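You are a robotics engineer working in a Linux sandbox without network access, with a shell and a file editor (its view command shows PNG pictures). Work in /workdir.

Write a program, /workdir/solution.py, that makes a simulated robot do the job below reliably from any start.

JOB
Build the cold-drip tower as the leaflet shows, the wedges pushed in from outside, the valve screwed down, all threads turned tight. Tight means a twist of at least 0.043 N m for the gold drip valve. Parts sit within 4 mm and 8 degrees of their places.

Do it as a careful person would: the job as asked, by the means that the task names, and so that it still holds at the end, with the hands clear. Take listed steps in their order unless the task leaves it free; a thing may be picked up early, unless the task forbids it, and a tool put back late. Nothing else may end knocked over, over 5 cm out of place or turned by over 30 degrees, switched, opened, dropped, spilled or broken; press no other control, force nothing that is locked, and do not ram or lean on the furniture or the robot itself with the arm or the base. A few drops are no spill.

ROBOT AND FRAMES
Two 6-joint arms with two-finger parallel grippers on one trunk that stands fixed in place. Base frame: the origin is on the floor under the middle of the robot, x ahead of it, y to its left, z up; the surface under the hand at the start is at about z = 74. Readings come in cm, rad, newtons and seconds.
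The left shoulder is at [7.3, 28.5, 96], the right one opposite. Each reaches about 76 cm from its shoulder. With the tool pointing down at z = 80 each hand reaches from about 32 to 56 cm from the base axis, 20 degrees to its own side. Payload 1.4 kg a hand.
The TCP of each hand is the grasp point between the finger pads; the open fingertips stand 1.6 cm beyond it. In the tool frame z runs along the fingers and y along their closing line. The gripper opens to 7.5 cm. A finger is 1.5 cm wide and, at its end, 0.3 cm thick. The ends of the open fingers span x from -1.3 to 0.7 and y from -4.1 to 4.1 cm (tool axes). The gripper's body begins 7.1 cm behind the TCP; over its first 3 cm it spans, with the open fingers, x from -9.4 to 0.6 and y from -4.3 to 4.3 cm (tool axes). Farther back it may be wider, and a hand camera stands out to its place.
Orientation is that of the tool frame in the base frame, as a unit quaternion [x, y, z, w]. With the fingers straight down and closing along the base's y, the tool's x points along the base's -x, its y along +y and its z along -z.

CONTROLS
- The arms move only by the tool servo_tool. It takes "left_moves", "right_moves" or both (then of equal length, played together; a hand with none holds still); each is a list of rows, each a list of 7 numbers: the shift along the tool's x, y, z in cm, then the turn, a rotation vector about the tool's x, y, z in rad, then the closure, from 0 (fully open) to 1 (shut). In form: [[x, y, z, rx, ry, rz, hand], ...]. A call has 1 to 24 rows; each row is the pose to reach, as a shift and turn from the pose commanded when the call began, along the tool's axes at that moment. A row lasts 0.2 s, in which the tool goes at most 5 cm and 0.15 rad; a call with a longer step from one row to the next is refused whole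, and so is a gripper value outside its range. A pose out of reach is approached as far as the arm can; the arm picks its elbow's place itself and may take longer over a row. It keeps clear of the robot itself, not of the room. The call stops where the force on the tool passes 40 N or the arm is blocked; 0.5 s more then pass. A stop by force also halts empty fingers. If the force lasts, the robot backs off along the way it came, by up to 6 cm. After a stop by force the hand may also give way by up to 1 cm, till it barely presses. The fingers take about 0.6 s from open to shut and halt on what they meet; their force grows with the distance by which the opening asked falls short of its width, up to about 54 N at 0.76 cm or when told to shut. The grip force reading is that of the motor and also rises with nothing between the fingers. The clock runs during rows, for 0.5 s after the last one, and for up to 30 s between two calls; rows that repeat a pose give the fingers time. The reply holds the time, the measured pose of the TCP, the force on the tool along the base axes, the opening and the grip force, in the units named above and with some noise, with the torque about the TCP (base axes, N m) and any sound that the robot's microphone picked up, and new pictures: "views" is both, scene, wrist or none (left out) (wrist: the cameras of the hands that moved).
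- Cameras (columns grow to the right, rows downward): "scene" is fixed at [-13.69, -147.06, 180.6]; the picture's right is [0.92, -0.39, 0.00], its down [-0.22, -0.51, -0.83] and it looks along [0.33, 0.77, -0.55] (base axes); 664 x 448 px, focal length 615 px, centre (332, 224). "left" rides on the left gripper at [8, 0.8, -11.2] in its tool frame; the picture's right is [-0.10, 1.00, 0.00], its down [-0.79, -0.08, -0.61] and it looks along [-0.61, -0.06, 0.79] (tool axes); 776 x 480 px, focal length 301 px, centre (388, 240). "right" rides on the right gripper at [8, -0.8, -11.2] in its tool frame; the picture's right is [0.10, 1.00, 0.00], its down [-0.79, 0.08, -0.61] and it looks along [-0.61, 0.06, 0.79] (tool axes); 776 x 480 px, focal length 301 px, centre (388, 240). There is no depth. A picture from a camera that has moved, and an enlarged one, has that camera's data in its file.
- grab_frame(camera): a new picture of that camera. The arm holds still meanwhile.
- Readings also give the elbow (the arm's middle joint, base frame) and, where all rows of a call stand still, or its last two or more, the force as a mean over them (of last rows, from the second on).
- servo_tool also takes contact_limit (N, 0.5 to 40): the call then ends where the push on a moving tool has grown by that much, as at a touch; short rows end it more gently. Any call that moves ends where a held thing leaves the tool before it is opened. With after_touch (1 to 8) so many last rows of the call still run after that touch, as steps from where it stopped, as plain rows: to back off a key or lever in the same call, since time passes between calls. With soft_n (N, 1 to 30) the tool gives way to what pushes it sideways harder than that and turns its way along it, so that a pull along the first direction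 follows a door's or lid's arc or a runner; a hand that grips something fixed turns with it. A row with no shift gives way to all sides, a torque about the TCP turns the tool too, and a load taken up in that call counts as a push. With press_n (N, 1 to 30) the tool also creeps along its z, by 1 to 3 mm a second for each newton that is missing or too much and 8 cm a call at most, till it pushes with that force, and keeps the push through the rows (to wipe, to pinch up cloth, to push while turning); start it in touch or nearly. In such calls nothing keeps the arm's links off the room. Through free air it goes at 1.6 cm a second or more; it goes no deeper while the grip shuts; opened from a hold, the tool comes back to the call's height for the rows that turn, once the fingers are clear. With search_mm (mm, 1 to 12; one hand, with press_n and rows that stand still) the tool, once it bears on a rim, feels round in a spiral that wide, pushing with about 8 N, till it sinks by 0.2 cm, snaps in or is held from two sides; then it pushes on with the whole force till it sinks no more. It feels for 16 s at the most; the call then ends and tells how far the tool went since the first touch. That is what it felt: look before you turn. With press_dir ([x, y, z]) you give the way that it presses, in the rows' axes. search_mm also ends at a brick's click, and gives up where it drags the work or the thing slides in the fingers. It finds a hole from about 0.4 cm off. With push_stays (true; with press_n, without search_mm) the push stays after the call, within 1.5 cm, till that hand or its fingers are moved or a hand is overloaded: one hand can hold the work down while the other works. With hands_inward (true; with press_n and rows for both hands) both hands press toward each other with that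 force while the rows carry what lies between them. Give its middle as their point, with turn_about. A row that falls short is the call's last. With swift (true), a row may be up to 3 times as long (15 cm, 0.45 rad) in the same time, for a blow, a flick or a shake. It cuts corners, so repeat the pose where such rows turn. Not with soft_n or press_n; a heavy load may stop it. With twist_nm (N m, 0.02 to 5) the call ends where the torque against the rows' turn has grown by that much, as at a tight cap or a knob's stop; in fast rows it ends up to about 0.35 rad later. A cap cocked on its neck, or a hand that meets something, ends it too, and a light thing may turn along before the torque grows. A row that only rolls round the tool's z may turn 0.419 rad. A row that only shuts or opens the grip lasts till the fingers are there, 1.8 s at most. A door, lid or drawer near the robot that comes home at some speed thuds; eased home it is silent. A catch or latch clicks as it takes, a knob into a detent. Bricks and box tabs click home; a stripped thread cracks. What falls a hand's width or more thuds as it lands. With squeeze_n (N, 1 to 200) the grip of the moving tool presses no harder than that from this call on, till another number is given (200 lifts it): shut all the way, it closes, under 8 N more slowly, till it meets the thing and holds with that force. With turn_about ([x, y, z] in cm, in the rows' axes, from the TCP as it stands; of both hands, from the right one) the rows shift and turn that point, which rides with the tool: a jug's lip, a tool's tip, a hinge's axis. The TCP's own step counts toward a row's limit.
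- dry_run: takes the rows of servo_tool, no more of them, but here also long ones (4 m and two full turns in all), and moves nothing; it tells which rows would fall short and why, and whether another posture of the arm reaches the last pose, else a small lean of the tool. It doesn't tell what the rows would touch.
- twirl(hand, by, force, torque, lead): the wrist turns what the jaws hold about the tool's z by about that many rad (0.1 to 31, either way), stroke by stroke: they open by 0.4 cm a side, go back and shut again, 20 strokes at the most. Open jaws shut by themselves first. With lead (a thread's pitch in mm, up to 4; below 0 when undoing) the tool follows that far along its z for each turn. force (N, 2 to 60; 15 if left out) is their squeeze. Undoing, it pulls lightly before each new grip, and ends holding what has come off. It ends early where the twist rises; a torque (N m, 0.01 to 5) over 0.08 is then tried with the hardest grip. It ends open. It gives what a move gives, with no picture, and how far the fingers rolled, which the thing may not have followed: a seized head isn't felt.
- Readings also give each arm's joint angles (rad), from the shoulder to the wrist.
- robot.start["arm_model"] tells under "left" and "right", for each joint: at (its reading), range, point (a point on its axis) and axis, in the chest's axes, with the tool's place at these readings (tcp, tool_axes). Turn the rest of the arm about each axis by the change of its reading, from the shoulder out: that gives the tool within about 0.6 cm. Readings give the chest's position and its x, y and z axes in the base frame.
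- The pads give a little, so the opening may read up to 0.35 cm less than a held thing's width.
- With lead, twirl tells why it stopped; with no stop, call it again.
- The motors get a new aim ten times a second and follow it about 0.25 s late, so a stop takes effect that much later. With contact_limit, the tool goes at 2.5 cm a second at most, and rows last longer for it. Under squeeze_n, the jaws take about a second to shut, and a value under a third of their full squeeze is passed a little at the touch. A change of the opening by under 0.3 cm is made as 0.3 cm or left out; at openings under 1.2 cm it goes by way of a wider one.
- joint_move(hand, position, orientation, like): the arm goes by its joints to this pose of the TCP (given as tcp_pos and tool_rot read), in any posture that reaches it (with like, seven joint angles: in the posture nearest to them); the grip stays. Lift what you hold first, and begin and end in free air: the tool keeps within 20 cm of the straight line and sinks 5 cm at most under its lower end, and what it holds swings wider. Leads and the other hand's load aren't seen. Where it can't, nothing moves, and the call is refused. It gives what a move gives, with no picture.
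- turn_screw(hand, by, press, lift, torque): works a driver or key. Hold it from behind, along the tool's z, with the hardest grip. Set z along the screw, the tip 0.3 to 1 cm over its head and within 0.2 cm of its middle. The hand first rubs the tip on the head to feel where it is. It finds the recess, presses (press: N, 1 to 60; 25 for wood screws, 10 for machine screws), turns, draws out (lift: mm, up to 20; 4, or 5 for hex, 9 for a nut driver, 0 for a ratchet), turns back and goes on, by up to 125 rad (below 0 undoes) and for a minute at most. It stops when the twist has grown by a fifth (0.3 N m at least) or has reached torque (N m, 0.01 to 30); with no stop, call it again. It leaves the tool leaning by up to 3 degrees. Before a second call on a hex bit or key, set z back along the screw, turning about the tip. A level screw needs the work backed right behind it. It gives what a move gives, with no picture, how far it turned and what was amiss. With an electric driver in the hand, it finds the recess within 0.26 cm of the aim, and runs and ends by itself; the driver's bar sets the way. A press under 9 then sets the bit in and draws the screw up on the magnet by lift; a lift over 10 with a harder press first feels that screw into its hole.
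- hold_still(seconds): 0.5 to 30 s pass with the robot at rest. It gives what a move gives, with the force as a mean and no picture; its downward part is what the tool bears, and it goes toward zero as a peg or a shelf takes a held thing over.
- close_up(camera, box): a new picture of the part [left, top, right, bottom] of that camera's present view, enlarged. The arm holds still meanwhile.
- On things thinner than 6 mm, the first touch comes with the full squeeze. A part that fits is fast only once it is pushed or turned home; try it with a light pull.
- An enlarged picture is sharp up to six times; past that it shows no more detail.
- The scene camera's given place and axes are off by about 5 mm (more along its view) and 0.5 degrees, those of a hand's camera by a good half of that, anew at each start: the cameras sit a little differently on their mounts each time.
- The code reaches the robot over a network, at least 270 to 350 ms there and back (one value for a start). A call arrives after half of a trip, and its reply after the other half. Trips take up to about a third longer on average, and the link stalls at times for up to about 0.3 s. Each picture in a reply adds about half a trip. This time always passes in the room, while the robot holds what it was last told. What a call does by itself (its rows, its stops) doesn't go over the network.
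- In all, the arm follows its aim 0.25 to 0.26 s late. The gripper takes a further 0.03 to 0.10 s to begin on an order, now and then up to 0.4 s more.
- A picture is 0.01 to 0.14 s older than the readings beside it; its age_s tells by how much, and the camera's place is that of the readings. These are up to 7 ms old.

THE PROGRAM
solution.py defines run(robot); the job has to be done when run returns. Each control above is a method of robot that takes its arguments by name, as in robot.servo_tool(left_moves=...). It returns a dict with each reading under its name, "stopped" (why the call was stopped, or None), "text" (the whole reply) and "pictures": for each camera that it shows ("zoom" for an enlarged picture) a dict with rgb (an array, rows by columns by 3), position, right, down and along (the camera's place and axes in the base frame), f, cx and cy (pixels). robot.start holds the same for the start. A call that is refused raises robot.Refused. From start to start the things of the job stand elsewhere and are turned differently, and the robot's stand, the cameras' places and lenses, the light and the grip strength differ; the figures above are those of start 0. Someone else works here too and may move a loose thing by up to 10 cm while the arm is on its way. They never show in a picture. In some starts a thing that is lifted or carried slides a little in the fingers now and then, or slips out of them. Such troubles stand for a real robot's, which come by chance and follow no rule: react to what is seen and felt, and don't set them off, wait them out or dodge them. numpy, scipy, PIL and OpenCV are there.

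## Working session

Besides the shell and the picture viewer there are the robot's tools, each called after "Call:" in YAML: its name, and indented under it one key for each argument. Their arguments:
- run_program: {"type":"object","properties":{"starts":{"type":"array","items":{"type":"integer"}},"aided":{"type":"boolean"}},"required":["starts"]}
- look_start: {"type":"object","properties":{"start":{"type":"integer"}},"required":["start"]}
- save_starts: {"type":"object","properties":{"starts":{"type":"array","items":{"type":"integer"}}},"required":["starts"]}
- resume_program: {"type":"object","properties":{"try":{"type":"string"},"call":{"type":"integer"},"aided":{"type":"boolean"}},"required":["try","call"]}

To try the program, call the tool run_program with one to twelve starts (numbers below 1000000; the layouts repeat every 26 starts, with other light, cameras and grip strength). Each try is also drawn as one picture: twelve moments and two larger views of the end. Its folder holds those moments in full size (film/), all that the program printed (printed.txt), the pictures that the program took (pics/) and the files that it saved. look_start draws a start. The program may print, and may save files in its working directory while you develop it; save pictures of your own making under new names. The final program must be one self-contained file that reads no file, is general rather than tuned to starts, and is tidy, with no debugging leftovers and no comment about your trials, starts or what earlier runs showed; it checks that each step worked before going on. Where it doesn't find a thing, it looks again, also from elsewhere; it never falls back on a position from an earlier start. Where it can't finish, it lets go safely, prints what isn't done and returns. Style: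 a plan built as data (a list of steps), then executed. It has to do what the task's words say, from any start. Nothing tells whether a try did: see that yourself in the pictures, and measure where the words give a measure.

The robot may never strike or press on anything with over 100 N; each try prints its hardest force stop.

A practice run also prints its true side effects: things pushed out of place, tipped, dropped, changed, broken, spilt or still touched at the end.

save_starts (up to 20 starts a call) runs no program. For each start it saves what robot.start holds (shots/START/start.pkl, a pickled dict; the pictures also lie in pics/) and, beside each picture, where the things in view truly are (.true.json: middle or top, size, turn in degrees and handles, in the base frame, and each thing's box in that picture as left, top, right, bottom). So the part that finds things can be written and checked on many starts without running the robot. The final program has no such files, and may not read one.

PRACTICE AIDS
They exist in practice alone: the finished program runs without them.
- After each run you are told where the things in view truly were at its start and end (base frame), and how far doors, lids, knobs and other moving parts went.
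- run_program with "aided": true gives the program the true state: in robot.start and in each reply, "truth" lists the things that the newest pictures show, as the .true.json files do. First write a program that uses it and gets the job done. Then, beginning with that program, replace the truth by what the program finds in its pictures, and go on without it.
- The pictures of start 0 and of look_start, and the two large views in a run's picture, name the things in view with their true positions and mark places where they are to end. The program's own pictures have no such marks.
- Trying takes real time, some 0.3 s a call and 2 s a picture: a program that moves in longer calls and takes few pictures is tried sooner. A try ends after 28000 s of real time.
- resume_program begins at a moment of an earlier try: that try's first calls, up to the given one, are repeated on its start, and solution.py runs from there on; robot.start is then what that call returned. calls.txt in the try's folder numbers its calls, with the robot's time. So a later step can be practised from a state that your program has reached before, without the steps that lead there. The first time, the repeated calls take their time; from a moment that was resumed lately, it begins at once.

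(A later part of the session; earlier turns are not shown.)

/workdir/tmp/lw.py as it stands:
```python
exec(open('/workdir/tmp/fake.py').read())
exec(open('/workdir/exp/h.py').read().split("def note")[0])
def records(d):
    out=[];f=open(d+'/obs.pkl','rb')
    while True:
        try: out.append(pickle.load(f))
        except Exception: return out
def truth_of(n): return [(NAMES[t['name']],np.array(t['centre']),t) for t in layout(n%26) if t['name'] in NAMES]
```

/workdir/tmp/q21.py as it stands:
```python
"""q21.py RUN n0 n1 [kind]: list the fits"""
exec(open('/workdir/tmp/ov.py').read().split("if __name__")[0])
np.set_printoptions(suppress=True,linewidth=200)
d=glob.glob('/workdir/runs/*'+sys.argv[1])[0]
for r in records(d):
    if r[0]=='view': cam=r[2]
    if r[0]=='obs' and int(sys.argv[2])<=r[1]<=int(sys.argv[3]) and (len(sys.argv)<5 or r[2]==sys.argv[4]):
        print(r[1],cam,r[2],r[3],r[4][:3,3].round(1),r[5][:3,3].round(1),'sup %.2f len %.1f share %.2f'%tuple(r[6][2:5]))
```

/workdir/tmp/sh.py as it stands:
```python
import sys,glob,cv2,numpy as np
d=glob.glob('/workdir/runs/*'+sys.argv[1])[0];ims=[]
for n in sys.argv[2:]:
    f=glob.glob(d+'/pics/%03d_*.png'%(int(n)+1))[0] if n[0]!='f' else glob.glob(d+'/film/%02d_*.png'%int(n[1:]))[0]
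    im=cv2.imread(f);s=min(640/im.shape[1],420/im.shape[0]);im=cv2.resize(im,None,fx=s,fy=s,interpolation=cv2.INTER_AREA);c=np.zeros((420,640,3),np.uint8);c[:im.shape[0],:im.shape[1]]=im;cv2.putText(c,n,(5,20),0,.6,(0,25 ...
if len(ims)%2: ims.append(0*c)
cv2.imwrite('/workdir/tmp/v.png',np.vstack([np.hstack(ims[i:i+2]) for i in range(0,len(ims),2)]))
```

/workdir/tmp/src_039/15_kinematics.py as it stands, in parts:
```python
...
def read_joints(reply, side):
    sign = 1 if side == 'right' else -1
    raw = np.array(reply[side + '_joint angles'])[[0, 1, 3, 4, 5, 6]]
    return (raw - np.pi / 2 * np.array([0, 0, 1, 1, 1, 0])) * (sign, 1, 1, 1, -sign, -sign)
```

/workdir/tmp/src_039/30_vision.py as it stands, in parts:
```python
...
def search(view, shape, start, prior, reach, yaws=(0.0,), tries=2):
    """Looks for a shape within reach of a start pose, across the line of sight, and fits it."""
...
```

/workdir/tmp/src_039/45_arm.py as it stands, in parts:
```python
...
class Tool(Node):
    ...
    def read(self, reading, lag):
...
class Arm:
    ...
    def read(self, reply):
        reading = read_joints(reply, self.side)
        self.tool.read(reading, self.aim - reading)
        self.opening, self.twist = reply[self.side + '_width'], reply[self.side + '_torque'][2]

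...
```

View /workdir/tmp/v.png

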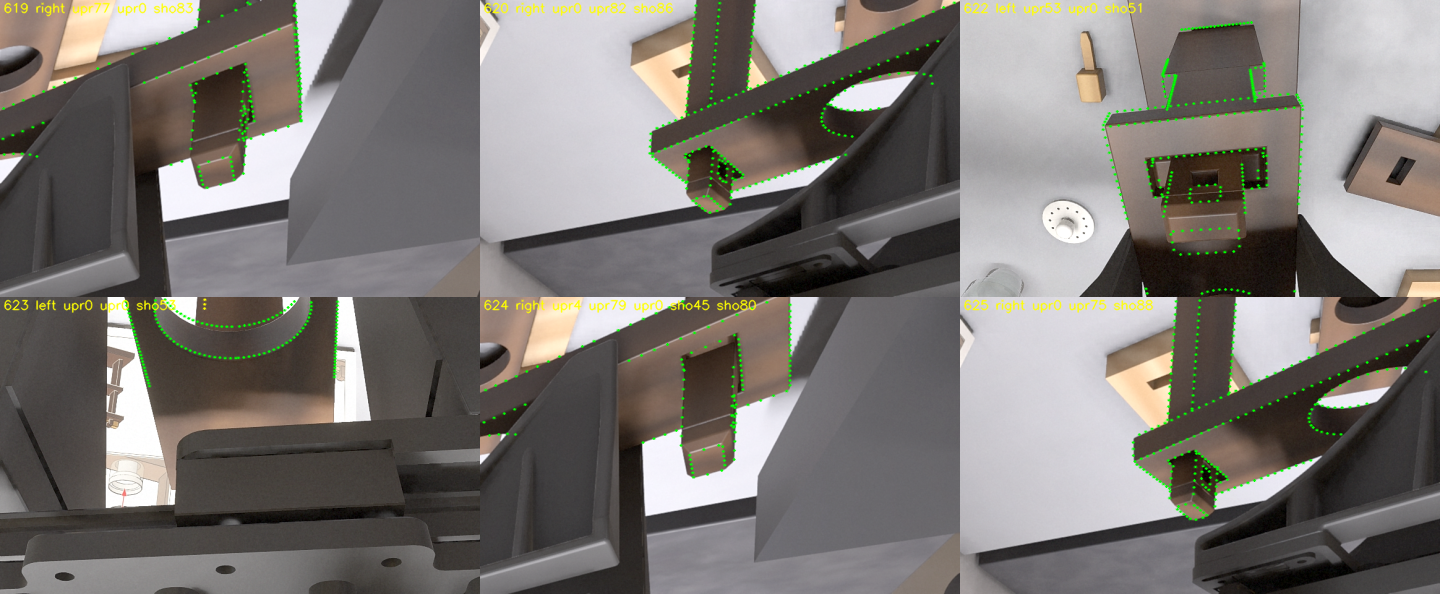

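```bash
cd /workdir && cat > tmp/q29.py <<'E'
"""q29.py RUN n0 n1 side: aims, lags, forces"""
exec(open('/workdir/tmp/lw.py').read())
d=glob.glob('/workdir/runs/*'+sys.argv[1])[0];side=sys.argv[4];k=side=='right'
for r in records(d):
    if r[0]=='call' and int(sys.argv[2])<=r[1]<=int(sys.argv[3]):
        q=read_joints(r[4],side);print(r[1],r[2][:5],q.round(2),'lag',((r[5][k]-q)*1000).round().astype(int),'F',r[4][side+'_force'],'tcp',r[6][k][:3,3].round(1),r[4][side+'_tcp_pos'],r[4].get('stopped'))
E
python3 tmp/q29.py 039_start35 600 642 left; grep -E "^ ?(62[0-2]|63[5-7])[ .:]" runs/039_start35/calls.txt | cut -c1-300; python3 tmp/sh.py 039_start35 f8 f9
```

```text
601 servo [-0.78  0.27 -0.04 -0.29  0.03  1.  ] lag [  4 -25  13 -14  15 -14] F [4.8, -6.0, 1.5] tcp [27.9  4.2 97.3] [27.62, 4.14, 97.56] None
606 servo [-0.78  0.28 -0.04 -0.3   0.04  1.  ] lag [ 3 25 10 -9  4 -7] F [-3.5, 1.8, 0.9] tcp [28.   4.3 96.8] [27.76, 4.14, 97.02] None
611 servo [-0.78  0.28 -0.04 -0.3   0.04  1.  ] lag [ 3 25 10 -9  4 -7] F [-2.4, 0.7, 2.1] tcp [28.   4.3 96.9] [27.76, 4.13, 97.02] None
616 servo [-0.78  0.29 -0.04 -0.31  0.04  1.  ] lag [ 3 30 10 -3  0 -7] F [-2.2, 1.4, 2.4] tcp [28.2  4.2 96.6] [27.88, 4.06, 96.82] None
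621 servo [-0.77  0.28  0.   -0.35 -0.01  0.98] lag [  9  40  47 -57  11  -9] F [1.4, -2.3, 14.4] tcp [27.7  3.9 96.1] [27.49, 3.88, 96.29] None
626 servo [-0.75  0.32 -0.04 -0.31 -0.05  0.96] lag [  6  48   8 -14  -4  -7] F [-5.1, 3.6, 5.3] tcp [27.8  3.7 96.2] [27.52, 3.61, 96.34] None
631 servo [-0.74  0.35 -0.07 -0.28 -0.09  0.94] lag [  6  49   8 -15   0 -18] F [-5.4, 3.7, 4.9] tcp [27.7  3.6 96.2] [27.49, 3.59, 96.3] None
636 servo [-0.72  0.36 -0.03 -0.29 -0.18  0.92] lag [  6  77  46 -93  45 -18] F [-2.3, 1.1, 17.9] tcp [26.6  3.6 95.3] [26.38, 3.53, 95.34] None
637 joint [-0.72  0.36 -0.03 -0.28 -0.18  0.92] lag [ 0  3  1 -5  5 -2] F [0.6, 0.4, 2.9] tcp [26.6  3.6 95.4] [26.23, 3.47, 95.58] None
642 servo [-0.72  0.33  0.03 -0.33 -0.19  0.93] lag [ 17  58  59 -78  77  62] F [2.1, -3.3, 18.8] tcp [26.2  3.8 94.9] [25.96, 3.74, 95.06] None
620 1025.7 s close_up
621 1028.8 s servo_tool
622 1029.1 s close_up
635 1041.5 s close_up
636 1045.1 s servo_tool
637 1046.2 s joint_move
```

View /workdir/tmp/v.png

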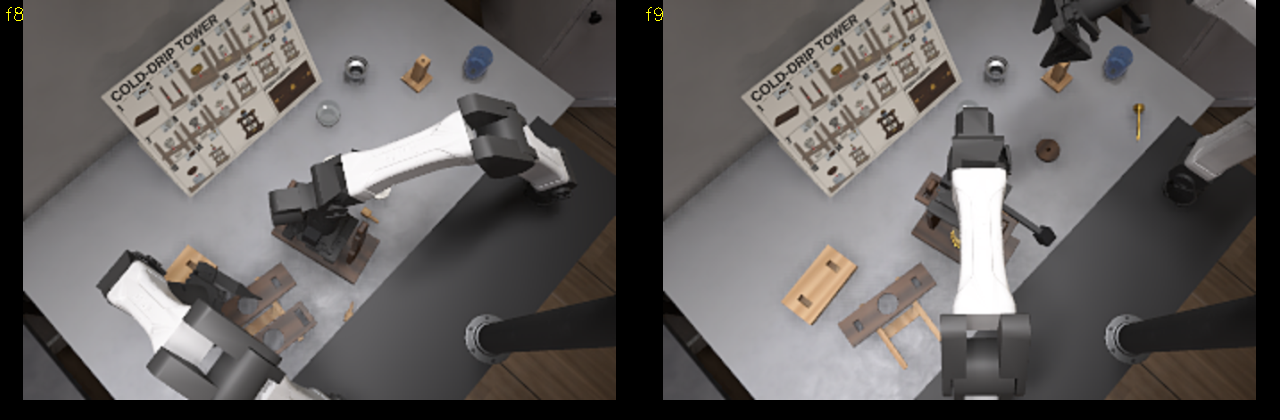

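```bash
cd /workdir && awk '$1>=700' runs/039_start35/log.txt | cut -c1-190 | head -40; python3 tmp/q21.py 039_start35 770 800 base | head -30
```

```text
 700 1124.2   steer l short shelf z21.20 [ 1.  10.6  2.2] [-25 107 -42] x10.7 F [-5.9, 5.8, -5.7] w 5.78  l:sho- r:upr5! r:upr86 r:upr- r:sho12! r:sho69 r:upr- r:upr84 r:sho75
 705 1129.8   steer l short shelf z21.37 [ 5.2 -9.2  0.9] [15 29  8] x9.2 F [-7.8, 3.3, -4.0] w 5.78 - l:upr- l:sho- r:upr10! r:upr77 r:upr- r:sho51 r:upr- r:upr87 r:sho72
 710 1134.7   steer l short shelf z21.35 [-2.6 -4.7  1.2] [19 44 17] x4.7 F [-7.6, 5.8, -3.5] w 5.78 - l:upr- l:sho72 r:upr6! r:upr82 r:upr- r:sho81 r:upr- r:upr95 r:sho85
 715 1140.0   steer l short shelf z21.56 [-2.8  2.7 -0.9] [ 15  36 -55] x4.9 F [-2.5, 3.9, -3.7] w 5.78 92 l:upr- l:upr- l:sho- r:upr78 r:upr- r:sho68 r:upr- r:upr100 r:sho83
 720 1145.6   steer l short shelf z21.47 [-0.4  3.6 -0.1] [20 30 24] x3.6 F [8.4, -4.1, 1.5] w 5.78 - l:upr- l:sho- r:upr34! r:upr75 r:upr- r:sho79 r:upr- r:upr98 r:sho82
 725 1150.7   steer l short shelf z21.33 [ 1.2 -1.9  1.3] [ 6 20 16] x1.8 F [7.4, -5.1, 1.7] w 5.78 o91 l:upr- l:upr- l:sho- r:upr79 r:upr- r:sho81 r:upr- r:upr96 r:sho82
 730 1155.8   steer l short shelf z21.45 [ 1.  -1.1  0.1] [ 3 21 -8] x1.4 F [-0.7, 0.6, -3.7] w 5.78 o91 l:upr- l:upr- l:sho- r:upr74 r:upr- r:sho74 r:upr- r:upr93 r:sho85
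 735 1160.5   steer l short shelf z21.45 [ 1.  -1.3  0.2] [ 3 21 -9] x1.4 F [-6.8, 3.2, -2.5] w 5.78 o94 l:upr- l:upr- l:sho- r:upr77 r:upr- r:sho68 r:upr- r:upr95 r:sho81
 740 1165.3   DROP short shelf True gate 9.5 out 9.22 [ 0.7 -0.8] 3 r:upr- r:sho69 r:upr- r:upr100 r:sho83
 745 1170.6   steer l short shelf z19.87 [ -0.1   2.2 -13.9] [ 12  25 -11] x13.9 F [3.4, -3.1, 12.7] w 5.78 o90 l:upr- l:upr- l:sho- r:upr80 r:upr- r:sho73 r:upr- r:upr99 r:sho79
 750 1175.5   steer l short shelf z19.84 [  0.1   0.4 -13.5] [12 28 -5] x13.5 F [-2.2, -0.4, 8.7] w 5.78 o96 l:upr- l:upr- l:sho- r:upr77 r:upr- r:sho75 r:upr- r:upr98 r:sho80
 755 1180.4   steer l short shelf z19.84 [  0.2   0.4 -13.5] [12 31 -4] x13.5 F [-3.1, 2.1, 7.2] w 5.78 95 l:upr- l:upr- l:sho- r:upr78 r:upr- r:sho78 r:upr- r:upr100 r:sho80
 761 1187.0   steer l short shelf z19.83 [  0.5   1.2 -36.4] [23 43 -7] x36.4 F [0.4, 0.0, 3.3] w 5.78 o82 l:upr- l:upr- l:sho- r:upr81 r:upr- r:sho76 r:upr- r:upr99 r:sho80
 767 1193.7   steer l short shelf z19.82 [  0.5   1.2 -36.3] [24 44 -7] x36.3 F [0.3, -1.0, 3.4] w 5.78 83 l:upr- l:upr- l:sho- r:upr80 r:upr- r:sho72 r:upr- r:upr100 r:sho78
 773 1200.3   steer l short shelf z19.81 [  0.4   1.1 -36.2] [27 46 -8] x36.2 F [0.6, -1.1, 3.1] w 5.78 87 l:upr- l:upr- l:sho- r:upr79 r:upr- r:sho77 r:upr- r:upr100 r:sho82
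 779 1207.8   steer l short shelf z19.74 [  0.7   1.8 -58.5] [ 39  59 -12] x58.5 F [1.7, -0.9, 5.4] w 5.78 93 l:upr- l:upr- l:sho- r:upr77 r:upr- r:sho75 r:upr- r:upr100 r:sho77
 785 1215.2   steer l short shelf z19.72 [  0.7   1.7 -58.3] [ 42  62 -13] x58.3 F [1.1, -1.2, 5.1] w 5.78 93 l:upr- l:upr- l:sho- r:upr79 r:upr- r:sho77 r:upr- r:upr100 r:sho80
 791 1222.6   steer l short shelf z19.70 [  0.7   1.7 -58.1] [ 45  64 -13] x58.1 F [0.0, -0.5, 5.7] w 5.78 o92 l:upr- l:upr- l:sho- r:upr80 r:upr- r:sho81 r:upr- r:upr99 r:sho75
 799 1233.9   steer l short shelf z19.64 [  1.1   2.5 -80.5] [ 57  78 -12] x80.5 F [-2.1, 1.5, 3.7] w 5.78 o88 l:upr- l:upr- l:sho- r:upr78 r:upr- r:sho71 r:upr- r:upr98 r:sho77
 807 1245.2   steer l short shelf z19.59 [  1.2   2.6 -80. ] [59 79 -9] x80.0 F [1.3, -1.4, 7.3] w 5.78 o87 l:upr- l:upr- l:sho- r:upr79 r:upr- r:sho77 r:upr- r:upr97 r:sho73
 815 1256.7   steer l short shelf z19.58 [  1.6   7.7 -80. ] [64 80 -6] x80.0 F [-0.8, 1.0, 6.7] w 5.78 o93 l:upr- l:upr- l:sho- r:upr73 r:upr- r:sho77 r:upr- r:upr92 r:sho72
 820 1261.8   steer l short shelf z21.00 [ 1.4 10.9  4.7] [  9  38 -50] x11.1 F [-4.7, 3.2, -2.8] w 5.78 r- l:upr- l:sho- r:upr7! r:upr63 r:upr- r:sho75 r:upr- r:upr96 r:sho83
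 825 1267.1   steer l short shelf z20.98 [ 0.6 14.1  4.9] [  25   32 -121] x14.3 F [-10.3, 5.1, -3.7] w 5.78 r- l:upr- l:sho- r:upr8! r:upr82 r:upr- r:sho80 r:upr- r:upr95 r:sho77
 825 1267.1 TROUBLE the left arm cannot reach there
 829 1281.1 PLACE short shelf
 829 1281.1 TROUBLE the short shelf cannot go into its place as it is held
 829 1281.1 PLACE the table
 839 1293.5 TROUBLE the tower is not to be seen
 839 1293.5 PLACE short shelf
 839 1293.5 TROUBLE the short shelf cannot go into its place as it is held
 839 1293.5 PLACE the table
 847 1302.3 TROUBLE the tower is not to be seen
 848 1309.7 PLACE short shelf
 848 1309.7 TROUBLE the short shelf cannot go into its place as it is held
 848 1309.7 PLACE the table
 856 1313.9 TROUBLE the tower is not to be seen
 856 1313.9 PLACE short shelf
 856 1313.9 TROUBLE the short shelf cannot go into its place as it is held
 856 1313.9 PLACE the table
 864 1323.2 TROUBLE the tower is not to be seen
```

```bash
cd /workdir && python3 tmp/ov.py 039_start35 752 753 754 755;python3 tmp/q29.py 039_start35 736 757 left
```

```text
736 servo [-0.63  0.53 -0.25 -0.04 -0.35  0.84] lag [  4  20 -12   5 -10  -8] F [-5.6, 2.7, -1.5] tcp [27.4  3.7 96.7] [27.2, 3.78, 97.14] None
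741 servo [-0.63  0.54 -0.22 -0.09 -0.35  0.83] lag [  9  39  37 -34 -20 -20] F [3.4, -3.1, 12.7] tcp [27.6  3.6 95.6] [27.55, 3.71, 96.0] None
746 servo [-0.62  0.54 -0.22 -0.09 -0.35  0.82] lag [ 11  48  30 -32 -16 -23] F [-2.2, -0.4, 8.7] tcp [27.7  3.7 95.7] [27.55, 3.8, 96.03] None
751 servo [-0.62  0.54 -0.22 -0.09 -0.35  0.82] lag [  9  53  22 -28 -19 -21] F [-3.1, 2.1, 7.2] tcp [27.7  3.8 95.7] [27.55, 3.82, 96.03] None
756 servo [-0.62  0.52 -0.2  -0.12 -0.35  0.82] lag [ 10  82  65 -80 -17 -21] F [0.8, -4.1, 21.2] tcp [27.8  3.7 95.4] [27.61, 3.76, 95.8] None
757 joint [-0.62  0.52 -0.2  -0.11 -0.35  0.82] lag [ 2  4  3 -9 -1 -2] F [0.4, 0.0, 3.3] tcp [27.7  3.8 95.7] [27.5, 3.81, 96.05] None
```

View /workdir/tmp/v.png

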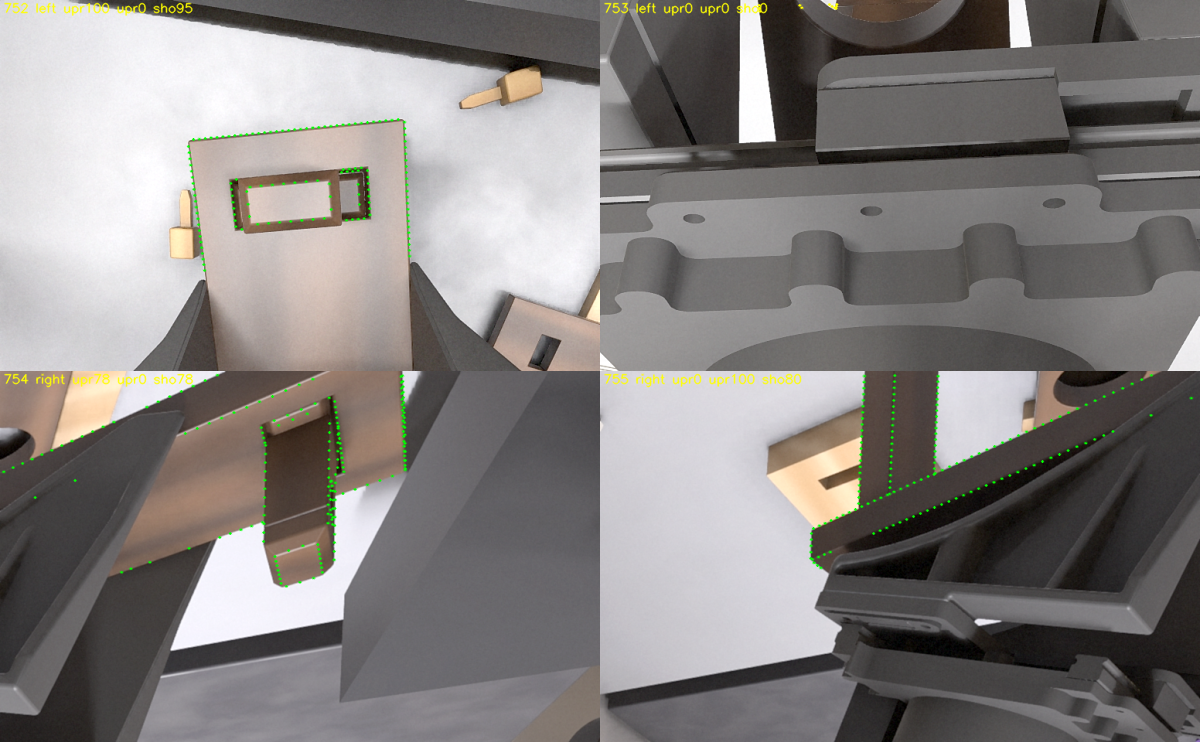

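```bash
cd /workdir && python3 tmp/q21.py 039_start35 826 840 | cut -c1-170 | head -40; python3 tmp/ov.py 039_start35 835 836 837 839
```

```text
833 left short shelf True [51.1  2.  92.8] [51.9  9.1 76.9] sup 0.83 len 48.4 share 0.49
834 left base False [51.1  2.  92.8] [32.9  6.4 74. ] sup 0.04 len 48.7 share 0.37
834 left upright False [51.1  2.  92.8] [40.1  7.6 74.4] sup 0.04 len 28.5 share 0.36
834 left long shelf True [51.1  2.  92.8] [33.6 26.5 75.2] sup 0.95 len 32.0 share 0.28
834 left dish False [51.1  2.  92.9] [32.8  6.4 75.5] sup 0.00 len 10.2 share 0.18
834 left rest None [51.1  2.  92.9] [30.1 31.1 74. ] sup 0.00 len 0.0 share 0.00
834 left base False [51.1  2.  92.9] [32.9  6.4 74. ] sup 0.12 len 48.2 share 0.36
834 left upright False [51.1  2.  92.9] [40.1  7.6 74.4] sup 0.10 len 28.8 share 0.36
834 left long shelf True [51.1  2.  92.9] [33.6 26.5 75.2] sup 0.99 len 32.8 share 0.28
834 left dish False [51.1  1.8 93.2] [32.8  6.4 75.5] sup 0.00 len 11.5 share 0.21
834 left rest None [51.1  1.8 93.2] [30.1 31.1 74. ] sup 0.00 len 0.0 share 0.00
837 left base False [51.1  1.8 93.2] [32.9  6.4 74. ] sup 0.08 len 54.8 share 0.38
837 left base False [51.1  1.8 93.2] [32.9  6.4 74. ] sup 0.07 len 48.3 share 0.35
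837 left base False [51.1  1.8 93.2] [32.9  6.4 74. ] sup 0.25 len 64.3 share 0.53
838 right base None [ 26.9 -34.  119.6] [32.9  6.4 74. ] sup 0.00 len 0.0 share 0.00
839 scene base False [ 15.1  24.7 180.7] [32.9  6.4 74. ] sup 0.03 len 94.5 share 0.70
839 scene base False [ 15.1  24.7 180.7] [32.9  6.4 74. ] sup 0.07 len 94.0 share 0.73
839 scene base False [ 15.1  24.7 180.7] [32.9  6.4 74. ] sup 0.05 len 123.6 share 0.87
```

View /workdir/tmp/v.png

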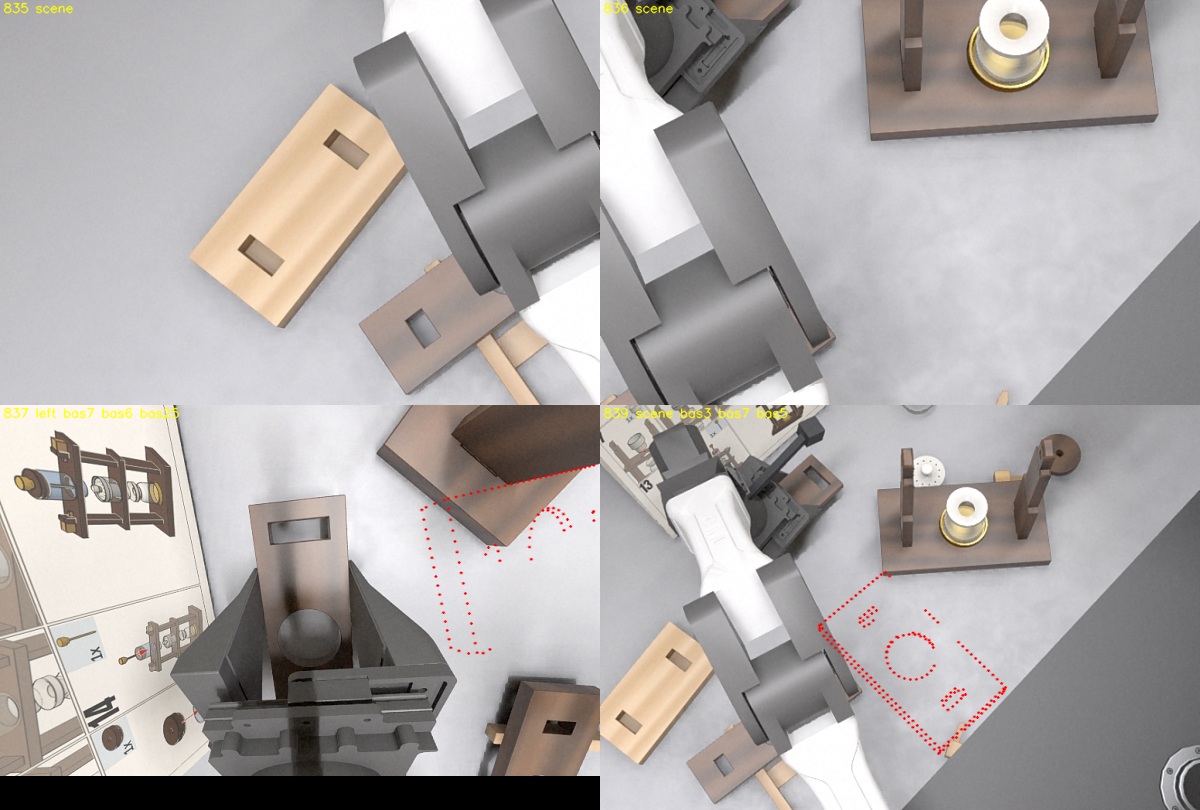

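```bash
cd /workdir
cat > tmp/q30.py <<'E'
"""attempts per gate; advance shortfalls"""
import glob,re,collections,sys,numpy as np
A=collections.defaultdict(list);S=collections.defaultdict(list)
for f in sorted(glob.glob('/workdir/runs/0*_start*/log.txt')):
    run=f.split('/')[-2]
    if run<sys.argv[1]: continue
    n=0;after=None
    for l in open(f):
        if 'PLACE' in l: table='the table' in l;after=None;n=0
        m=re.search(r'DROP (.*) (True|False) gate (\S+) out (\S+)',l)
        if m and not table:
            n+=1;after=None
            if m[2]=='True': A[m[1],m[3]].append(n);n=0;after=m[1],m[3]
        m=re.search(r'steer . .* z\S+ \[(.*?)\] \[(.*?)\]',l)
        if m and after: S[after].append((-float(m[1].split()[2]),np.hypot(*map(float,m[2].split()[:2])),run[:3]+'.'+run[9:],int(l[:4])))
        if 'check' in l or 'TROUBLE' in l: after=None
for k in A:
    w=collections.OrderedDict()
    for s in S[k]:
        if (s[0]>4.5 or s[1]>35): w.setdefault(s[2],'%s@%d:%.0f/%.0f'%(s[2],s[3],s[0],s[1]))
    print(k,np.bincount(A[k])[1:],' '.join(list(w.values())[:9]))
E
python3 tmp/q30.py 032
```

```text
('upright', '1.6') [92  6  2  1  1] 
('dish', '0.45') [46  2] 
('carafe', '1.1') [48  1] 032.7@304:6/14 035.18@469:6/18 038.27@402:5/11 038.31@422:6/17 038.33@560:6/9
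('collar', '0.8') [45  1  0  0  1] 035.9@661:9/149
('short shelf', '12.6') [49  0  0  0  1] 
('short shelf', '9.5') [48  2  1] 033.3@1521:16/103 039.35@625:20/75 039.45@674:23/49
('brewing glass', '2.6') [43] 
('basket', '3.84') [43] 035.8@855:5/4
('basket', '1.04') [44] 035.17@813:6/16 035.9@1181:7/9 039.30@710:7/20 039.44@753:6/17
('spreader', '0.65') [43] 
('long shelf', '3.1') [43  2  1  0  2  0  1] 033.8@1144:28/65
('blue glass', '2.6') [32  0  1] 
('lid', '0.72') [33  1] 
('valve', '6.95') [33] 
```

```bash
cd /workdir && awk '/STEP short shelf/{f=1} /STEP brewing/{f=0} f' runs/039_start45/log.txt | grep -v searched | cut -c1-125 | head -70
```

```text
 595  912.2 STEP short shelf
 595  912.2 PICK short shelf right cost 11.3 tilt 50 [22.16  5.4  74.62]
 606  937.6   steer r tool z4.92 [0.6 1.6 1.6] [6 5 5] x0.3 F [3.1, -1.3, 4.2] w 7.29 r:upr91 r:res67 r:lon- r:upr99 r:dis64 
 608  941.2   steer r tool z3.27 [-1.3  1.4 -0. ] [ 8  4 -1] x0.5 F [-2.2, -4.6, 3.5] w 7.29  r:sho86
 610  944.6   steer r tool z1.85 [0.6 0.6 0.1] [ 3  1 -3] x0.4 F [-2.0, -4.8, 4.6] w 7.29  r:sho83
 615  956.8   held [-0.49  0.02  0.38 -4.06 -2.2   3.87] w 5.74
 615  956.8 PLACE short shelf
 629  974.4   cams [[32.0, -24.0, 104.0], [15.0, 6.0, 114.0]]
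 634  980.0   steer r short shelf z26.22 [-0.7  1.3 -2.9] [ 6 -6 -8] x0.7 F [-0.3, -0.3, 2.2] w 5.74 2 r:upr- r:upr92 r:sho90
 639  984.8   steer r short shelf z24.76 [ 0.3  0.9 -1.4] [ 3  8 -1] x1.0 F [7.0, 0.0, 2.1] w 5.74 o73 r:upr- r:upr- r:sho94 
 644  989.6   DROP short shelf True gate 12.6 out 12.09 [ 0.3 -0. ] r- l:upr- l:sho90 l:upr- l:upr77 l:sho87
 649  994.6   steer r short shelf z21.38 [-0.2  0.1  1.4] [-2 -5  3] x1.4 F [-0.3, 0.9, 3.4] w 5.74 1 r:upr69 r:upr- r:sho74 
 654  999.3   steer r short shelf z21.46 [-0.7  0.3  0.6] [ 4 -4  1] x0.7 F [3.6, 2.5, -0.5] w 5.74 3 r:upr70 r:upr- r:sho92 
 669 1013.6   DROP short shelf True gate 9.5 out 9.33 [-0.6 -0.9] 76 l:upr- l:sho93 l:upr- l:upr88 l:sho94
 674 1018.5   steer r short shelf z20.92 [ -0.7  -1.2 -23.1] [-46  17  10] x23.1 F [1.6, -4.2, 12.0] w 5.74 ! r:upr96 r:upr- 
 679 1023.6   steer r short shelf z20.85 [ -1.1  -0.3 -22.4] [-50  21  10] x22.4 F [-6.3, -6.2, 9.6] w 5.74 8 r:upr86 r:upr- 
 684 1028.4   steer r short shelf z20.82 [ -0.7   0.7 -22.1] [-48  24  20] x22.1 F [-4.6, -5.4, 4.2] w 5.74  r:upr- r:sho82 l
 690 1035.2   steer r short shelf z20.82 [ -1.1  -1.4 -45.3] [-54  51  24] x45.3 F [-1.0, -1.9, 2.2] w 5.74 :sho56 l:upr31! l
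 696 1042.4   steer r short shelf z20.57 [ -0.1  -2.1 -43. ] [-28  71   3] x43.0 F [-0.8, -1.4, 2.1] w 5.74 upr27! l:upr83 l:
 702 1050.1   steer r short shelf z20.93 [  6.2  -2.6 -46.6] [-53  74 -61] x46.6 F [-0.2, -1.7, 2.6] w 5.74  r:upr- r:sho84 l
 708 1058.2   steer r short shelf z20.58 [ -3.2  -1.7 -66.4] [-16 110 -77] x66.4 F [0.2, -0.4, 2.6] w 5.74 upr30! l:upr76 l:u
 714 1066.6   steer r short shelf z21.17 [ 11.9  -2.  -72.3] [ -95  144 -115] x72.3 F [-0.4, -1.4, 2.1] w 5.74 upr35! l:upr87
 720 1074.9   steer r short shelf z21.57 [ 11.7  -4.4 -76.3] [-142  184 -120] x76.3 F [-0.7, -1.5, 2.1] w 5.74 sho76 l:upr45!
 728 1086.9   steer r short shelf z21.68 [   5.6   -5.6 -100.7] [-149  224 -143] x100.7 F [-0.2, -0.9, 2.5] w 5.78 upr77 l:up
 732 1099.6 TROUBLE the right arm was stopped: it was held back
 735 1107.6 PLACE short shelf
 740 1120.5 TROUBLE the short shelf has slipped
 749 1144.5 PICK short shelf right cost 8.79 tilt 50 [22.14  5.34 74.6 ]
 753 1148.6 TROUBLE the long shelf has been moved
 770 1187.6 PICK short shelf right cost 8.6 tilt 50 [22.14  5.34 74.6 ]
 780 1208.0   steer r tool z5.19 [-1.6 -1.6 -1.1] [-1  4  1] x0.3 F [-3.6, -3.4, 2.5] w 7.26 upr54 r:res47! r:lon76 r:upr62 r
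 782 1211.5   steer r tool z3.22 [-0.9  0.3  0.6] [-1  3  1] x0.4 F [-1.8, -4.4, 3.6] w 7.26  r:sho88
 784 1214.8   steer r tool z1.85 [-0.5 -1.1  0.1] [2 4 1] x0.7 F [-1.6, -4.9, 3.6] w 7.26  r:sho75
 789 1227.1   held [ 0.43  0.33 -1.15 -4.26 -0.73 -0.  ] w 5.74
 789 1227.1 PLACE short shelf
 805 1245.5   cams [[40.0, -11.0, 104.0], [19.0, 15.0, 110.0]]
 810 1250.9   steer r short shelf z25.93 [-0.3 -2.8  1. ] [ 6  6 17] x0.9 F [0.4, 1.6, 2.7] w 5.74 9 r:upr- r:upr93 r:sho88 l
 815 1255.8   steer r short shelf z24.77 [-0.4 -1.2 -0.5] [ 2  4 -1] x1.3 F [8.3, 4.7, 1.7] w 5.74 64 r:upr- r:upr- r:sho92 l
 820 1260.5   steer r short shelf z24.63 [-1.1 -0.1  0.9] [8 4 6] x1.1 F [7.8, 5.1, 2.2] w 5.74 70 r:upr- r:upr- r:sho93 l:up
 825 1265.2   steer r short shelf z24.59 [-0.6  0.2  1.3] [9 2 7] x0.7 F [3.5, 2.6, -0.1] w 5.74 71 r:upr- r:upr- r:sho86 l:u
 830 1269.9   DROP short shelf True gate 12.6 out 11.57 [1.4 0.1] 93 l:upr- l:sho88 l:upr- l:upr88 l:sho90
 835 1275.0   steer r short shelf z21.60 [ 1.7 -0.5  0.2] [-2 -1 -4] x1.1 F [8.5, 5.6, 1.1] w 5.74 3 r:upr68 r:upr- r:sho98 l
 840 1279.7   steer r short shelf z21.55 [0.9 0.2 0.8] [ 6 -5 -2] x0.9 F [2.7, 2.5, -0.4] w 5.74 0 r:upr68 r:upr- r:sho97 l:u
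 845 1284.5   DROP short shelf True gate 9.5 out 8.68 [0.9 0.3] 75 l:upr- l:sho85 l:upr- l:upr90 l:sho90
 850 1290.0   steer r short shelf z17.25 [0.1 0.1 2.6] [  5 -11   6] x2.6 F [0.9, -0.5, 3.2] w 5.74  r:upr100 r:upr- r:sho98 
 855 1295.2   steer r short shelf z14.51 [0.3 0.2 1.1] [ 1 -5  2] x1.1 F [0.1, 0.5, 2.5] w 5.74 r:upr100 r:upr- r:sho98 l:upr
 860 1300.5   steer r short shelf z11.80 [ 0.2 -0.4 -0.6] [-2 -3 -5] x0.6 F [0.0, 0.7, 4.4] w 5.74 r:upr100 r:upr- r:sho98 l:
 866 1307.2   check [ 0.3 -0.3 -0.8 -5.9 -0.6 -7.2] l:sho100 l:upr- l:upr88 l:sho-
 867 1311.1 SNAP short shelf cpu 291
```

```bash
cd /workdir && grep -E "searched|STEP|DRAG|dragged" runs/039_start29/log.txt | head -24 | cut -c1-200; python3 tmp/q21.py 039_start29 0 330 shelf | cut -c1-120 | head -30; cat src/35_finding.py | sed -n 1,75p
```

```text
   0    0.0 STEP look over the table
  61   22.2   searched scene [  8. 105. 113.] missing ['base', 'long shelf', 'short shelf', 'rack', 'upright', 'stand', 'blue glass', 'dish', 'lid', 'rest', 'valve', 'wedge', 'collar', 'spreader', 'ba
  84   82.8   searched left [ 22.  46. 106.] missing ['base', 'long shelf', 'short shelf', 'stand', 'blue glass', 'dish', 'lid', 'rest', 'valve', 'wedge', 'collar', 'spreader', 'basket', 'brewing glas
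 107  110.8   searched right [ 23. -45. 106.] missing ['base', 'long shelf', 'short shelf', 'rest', 'valve', 'wedge', 'collar', 'basket', 'brewing glass', 'carafe'] unsure 
 126  135.7   searched left [ 24.  30. 100.] missing ['base', 'long shelf', 'short shelf', 'rest', 'valve', 'wedge', 'collar', 'basket', 'brewing glass', 'carafe'] unsure 
 138  158.9   searched right [ 24. -31. 100.] missing ['base', 'long shelf', 'short shelf', 'rest', 'wedge', 'basket', 'brewing glass', 'carafe'] unsure 
 150  174.7   searched left [ 28.  21. 103.] missing ['long shelf', 'short shelf', 'rest', 'basket', 'carafe'] unsure [('basket', [24.0, -24.0]), ('short shelf', [36.0, 16.0]), ('rest', [32.0, 9.0])]
 161  199.0   searched right [ 29. -21. 103.] missing ['long shelf', 'basket', 'carafe'] unsure [('basket', [24.0, -24.0])]
 169  210.4   searched left [ 18.  40. 108.] missing ['long shelf', 'basket', 'carafe'] unsure [('basket', [24.0, -24.0])]
 179  220.0   searched right [ 18. -40. 108.] missing ['long shelf', 'carafe'] unsure [('carafe', [23.0, -59.0])]
 183  230.5   searched left [ 34.  51. 108.] missing ['long shelf', 'carafe'] unsure [('carafe', [23.0, -59.0])]
 187  236.0   searched right [ 33. -52. 107.] missing ['long shelf', 'carafe'] unsure [('carafe', [23.0, -59.0])]
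 195  246.6   searched left [ 31.  39. 108.] missing ['long shelf', 'carafe'] unsure [('carafe', [23.0, -59.0])]
 204  259.1   searched right [ 32. -38. 108.] missing ['long shelf', 'carafe'] unsure [('carafe', [23.0, -59.0])]
 214  268.5   searched left [ 33.  18. 105.] missing ['long shelf', 'carafe'] unsure [('carafe', [23.0, -59.0])]
 228  288.5   searched right [ 34. -19. 105.] missing ['long shelf', 'carafe'] unsure [('carafe', [23.0, -59.0])]
 229  298.1 STEP draw in what is out of reach
 230  299.7 STEP choose the site
 231  331.1 STEP set the base
 300  464.5 STEP first upright
 560  793.8 STEP second upright
 618  881.4 STEP dish
 645  919.3   searched right [ 28. -40.  98.] missing ['long shelf', 'dish', 'carafe'] unsure [('carafe', [23.0, -59.0]), ('dish', [32.0, -31.0])]
 657  919.3   searched scene [  8. 105. 113.] missing ['long shelf', 'carafe'] unsure [('carafe', [23.0, -59.0])]


# ---------------------------------------------------------------- finding things on the table

Kind = namedtuple('Kind', 'count stuff turns')
Kind.__doc__ = "How many there are, what they look made of, and how often they look the same in a full turn."
KINDS = {
    'leaflet': Kind(1, 'paper', 1), 'base': Kind(1, 'wood', 2), 'long shelf': Kind(1, 'wood', 2),
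    'short shelf': Kind(1, 'wood', 2), 'rack': Kind(1, 'warm', 2), 'upright': Kind(2, 'wood', 2),
    'stand': Kind(1, 'warm', 4), 'blue glass': Kind(1, 'blue', 0), 'dish': Kind(1, 'gold', 0), 'lid': Kind(1, 'wood', 0),
    'rest': Kind(1, 'warm', 2), 'valve': Kind(1, 'warm', 1), 'wedge': Kind(2, 'warm', 1), 'collar': Kind(1, 'white', 0),
    'spreader': Kind(1, 'white', 0), 'basket': Kind(1, 'steel', 0), 'brewing glass': Kind(1, 'glass', 0),
    'carafe': Kind(1, 'glass', 0),
}
LOOK_ALIKE = (('long shelf', 'short shelf'), ('lid', 'dish', 'basket', 'collar', 'spreader', 'brewing glass', 'carafe'))
TABLE_LOW, TABLE_HIGH = np.array([15, -80]), np.array([88, 66])
RACK_PITCH, KNOB = 9.0, 8.2
WHITE_MIDDLES = {'collar': 1.1, 'spreader': 2.0}
LEAST_SUPPORT = {'base': 0.65, 'long shelf': 0.68, 'short shelf': 0.68, 'rack': 0.6, 'blue glass': 0.42, 'brewing glass': 0.42, 'carafe': 0.42,
                 'basket': 0.5, 'wedge': 0.5, 'valve': 0.5, 'spreader': 0.5}


def resting(kind, x, y, yaw):
    """The pose of a thing that lies in its usual way with its middle over a spot."""
    lean, height = {'valve': (84 * DEG, 0.48), 'leaflet': (0.55, 0), 'upright': (0, 0.4),
                    'short shelf': (0, 0.7), 'long shelf': (0, 0.7)}.get(kind, (0, 0))
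    rotation = turn(Z * yaw) @ turn(Y * lean)
    return pose((*((x, y) - (rotation @ SHAPES[kind].middle)[:2]), TABLE + height), rotation)


def resting_doubt(kind, where, shift=1.0, yaw=0.2):
    """How far a thing that rests on the table may be from its usual pose."""
    rise, lean = {'valve': (0.04, 0.07), 'leaflet': (1.5, 0.05), 'upright': (0.03, 0.006), 'short shelf': (0.6, 0.1),
                  'long shelf': (0.6, 0.1)}.get(kind, (0.01, 0.002))
    pivot = where[:3, :3] @ (KNOB * Z if kind == 'valve' else SHAPES[kind].middle * (1, 1, 0))
    return doubt(shift, lean, rise, yaw if KINDS[kind].turns else 1e-3, pivot)


def readings(kind, where):
    """A pose, and for a wedge the three others that its head alone would allow."""
    return [about(carry(where, -X), Z * quarter * np.pi / 2) @ where for quarter in range(4 if kind == 'wedge' else 1)]


def ramp(values, low, high):
    return np.clip((values - low) / (high - low), 0, 1)


def stuffs(view):
    """For each kind of stuff, how much each pixel of the halved picture looks like it, judged against the table."""
    if 'stuffs' not in view.levels:
        red, green, blue = cv2.split(2 * np.log(view.level(2)))
        light, warmth = (red + green + blue) / 3, red - blue
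        bare = (np.abs(warmth) < 0.22) & (view.mask[::2, ::2] == 0)
        bare &= light > np.percentile(np.append(light[bare], 0), 70) - 0.5
        for width in (0.1, 0.06, 0.04):
            sums = cv2.resize(np.dstack([light, warmth, 0 * light + 1]) * (bare[..., None] + np.float32(1e-4)), None, fx=0.125,
                              fy=0.125, interpolation=cv2.INTER_AREA)
            sums = cv2.resize(cv2.GaussianBlur(sums, (0, 0), width * sums.shape[1]), light.shape[::-1])
            lighter, warmer = light - sums[..., 0] / sums[..., 2], warmth - sums[..., 1] / sums[..., 2]
            bare &= (np.abs(lighter) < 2.5 * width) & (np.abs(warmer) < 0.04 + width / 2)
        warm, cold = ramp(warmer, 0.05, 0.2), ramp(-warmer, 0.06, 0.2)
        plain = 1 - np.maximum(ramp(warmer, 0.12, 0.25), cold)
        view.levels['stuffs'] = {
            'table': plain * (1 - warm) * ramp(lighter, -0.45, -0.25) * ramp(lighter, 0.25, 0.12), 'warm': warm, 'blue': cold,
            'wood': np.maximum(warm, ramp(-lighter, 0.15, 0.4) * ramp(warmer, -0.03, 0.05)) * ramp(lighter, 0.05, -0.1),
            'gold': np.maximum(ramp(warmer, 0.3, 0.7), ramp(lighter, 0.1, 0.25)), 'white': plain * ramp(lighter, 0.03, 0.12),
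            'steel': plain * ramp(np.abs(lighter), 0.08, 0.25), 'paper': 0 * cold + 1,
            'glass': plain * ramp(-lighter, 0.02, 0.08) * ramp(lighter, -0.7, -0.4)}
    return view.levels['stuffs']


def patches(view, shape, where, most=70):
    """Points, level with a thing's middle, that show inside its outline and in a ring around it."""
    middle = carry(where, shape.middle)
    lens = {'rgb': np.zeros((64, 64, 3)), 'cx': 32.5, 'cy': 32.5}
```

```bash
cd /workdir && python3 tmp/q21.py 039_start29 0 800 "short shelf" | cut -c1-120 | head -20;  python3 tmp/ov.py 039_start29 30 110 141 153 207 233
```

```text
140 left short shelf True [ 28.4  21.  103.2] [36.3 16.1 74.9] sup 0.66 len 34.9 share 0.30
141 left short shelf True [ 28.3  21.  103.1] [36.3 16.3 75. ] sup 0.59 len 34.9 share 0.31
154 right short shelf True [ 28.7 -20.9 103.2] [36.3 16.4 75. ] sup 0.67 len 88.6 share 1.00
163 left short shelf True [ 18.1  40.  108.2] [36.3 16.3 75. ] sup 0.70 len 106.0 share 0.94
190 left short shelf True [ 31.2  38.8 108.3] [36.3 16.3 75. ] sup 0.73 len 81.4 share 0.82
198 right short shelf True [ 31.7 -38.4 108.2] [36.3 16.3 75. ] sup 0.69 len 27.5 share 0.35
218 right short shelf True [ 33.6 -18.8 105. ] [36.3 16.3 75. ] sup 0.65 len 90.7 share 0.82
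234 right short shelf True [ 20.6 -10.5  95.1] [36.3 16.3 75. ] sup 0.67 len 50.9 share 0.47
268 left short shelf False [24.9 -3.1 88.7] [36.3 16.3 75.1] sup 0.49 len 38.4 share 0.35
329 right short shelf True [ 13.5 -47.9  90.6] [36.3 16.4 75.1] sup 0.69 len 25.2 share 0.32
495 right short shelf True [ 11.5 -49.6  92.1] [36.3 16.4 75.1] sup 0.59 len 27.5 share 0.33
589 right short shelf True [ 20.9 -23.4 106.3] [36.3 16.4 75.1] sup 0.63 len 37.5 share 0.37
646 scene short shelf True [  8.2 104.9 112.8] [36.3 16.4 75.1] sup 0.65 len 71.2 share 1.00
676 right short shelf True [ 35.5 -10.7 107.9] [36.3 16.3 75.1] sup 0.55 len 22.4 share 0.20
681 left short shelf True [43.3 31.2 89.9] [36.3 16.3 75.1] sup 0.69 len 39.4 share 0.34
724 right short shelf True [30.5 -7.3 96.6] [36.3 16.3 75.1] sup 0.51 len 37.6 share 0.33
771 right short shelf True [ 31.1  -7.4 100. ] [36.3 16.3 75.1] sup 0.57 len 42.8 share 0.37
777 left short shelf True [ 15.8   2.1 101.4] [36.3 16.3 75.1] sup 0.70 len 65.6 share 0.58
```

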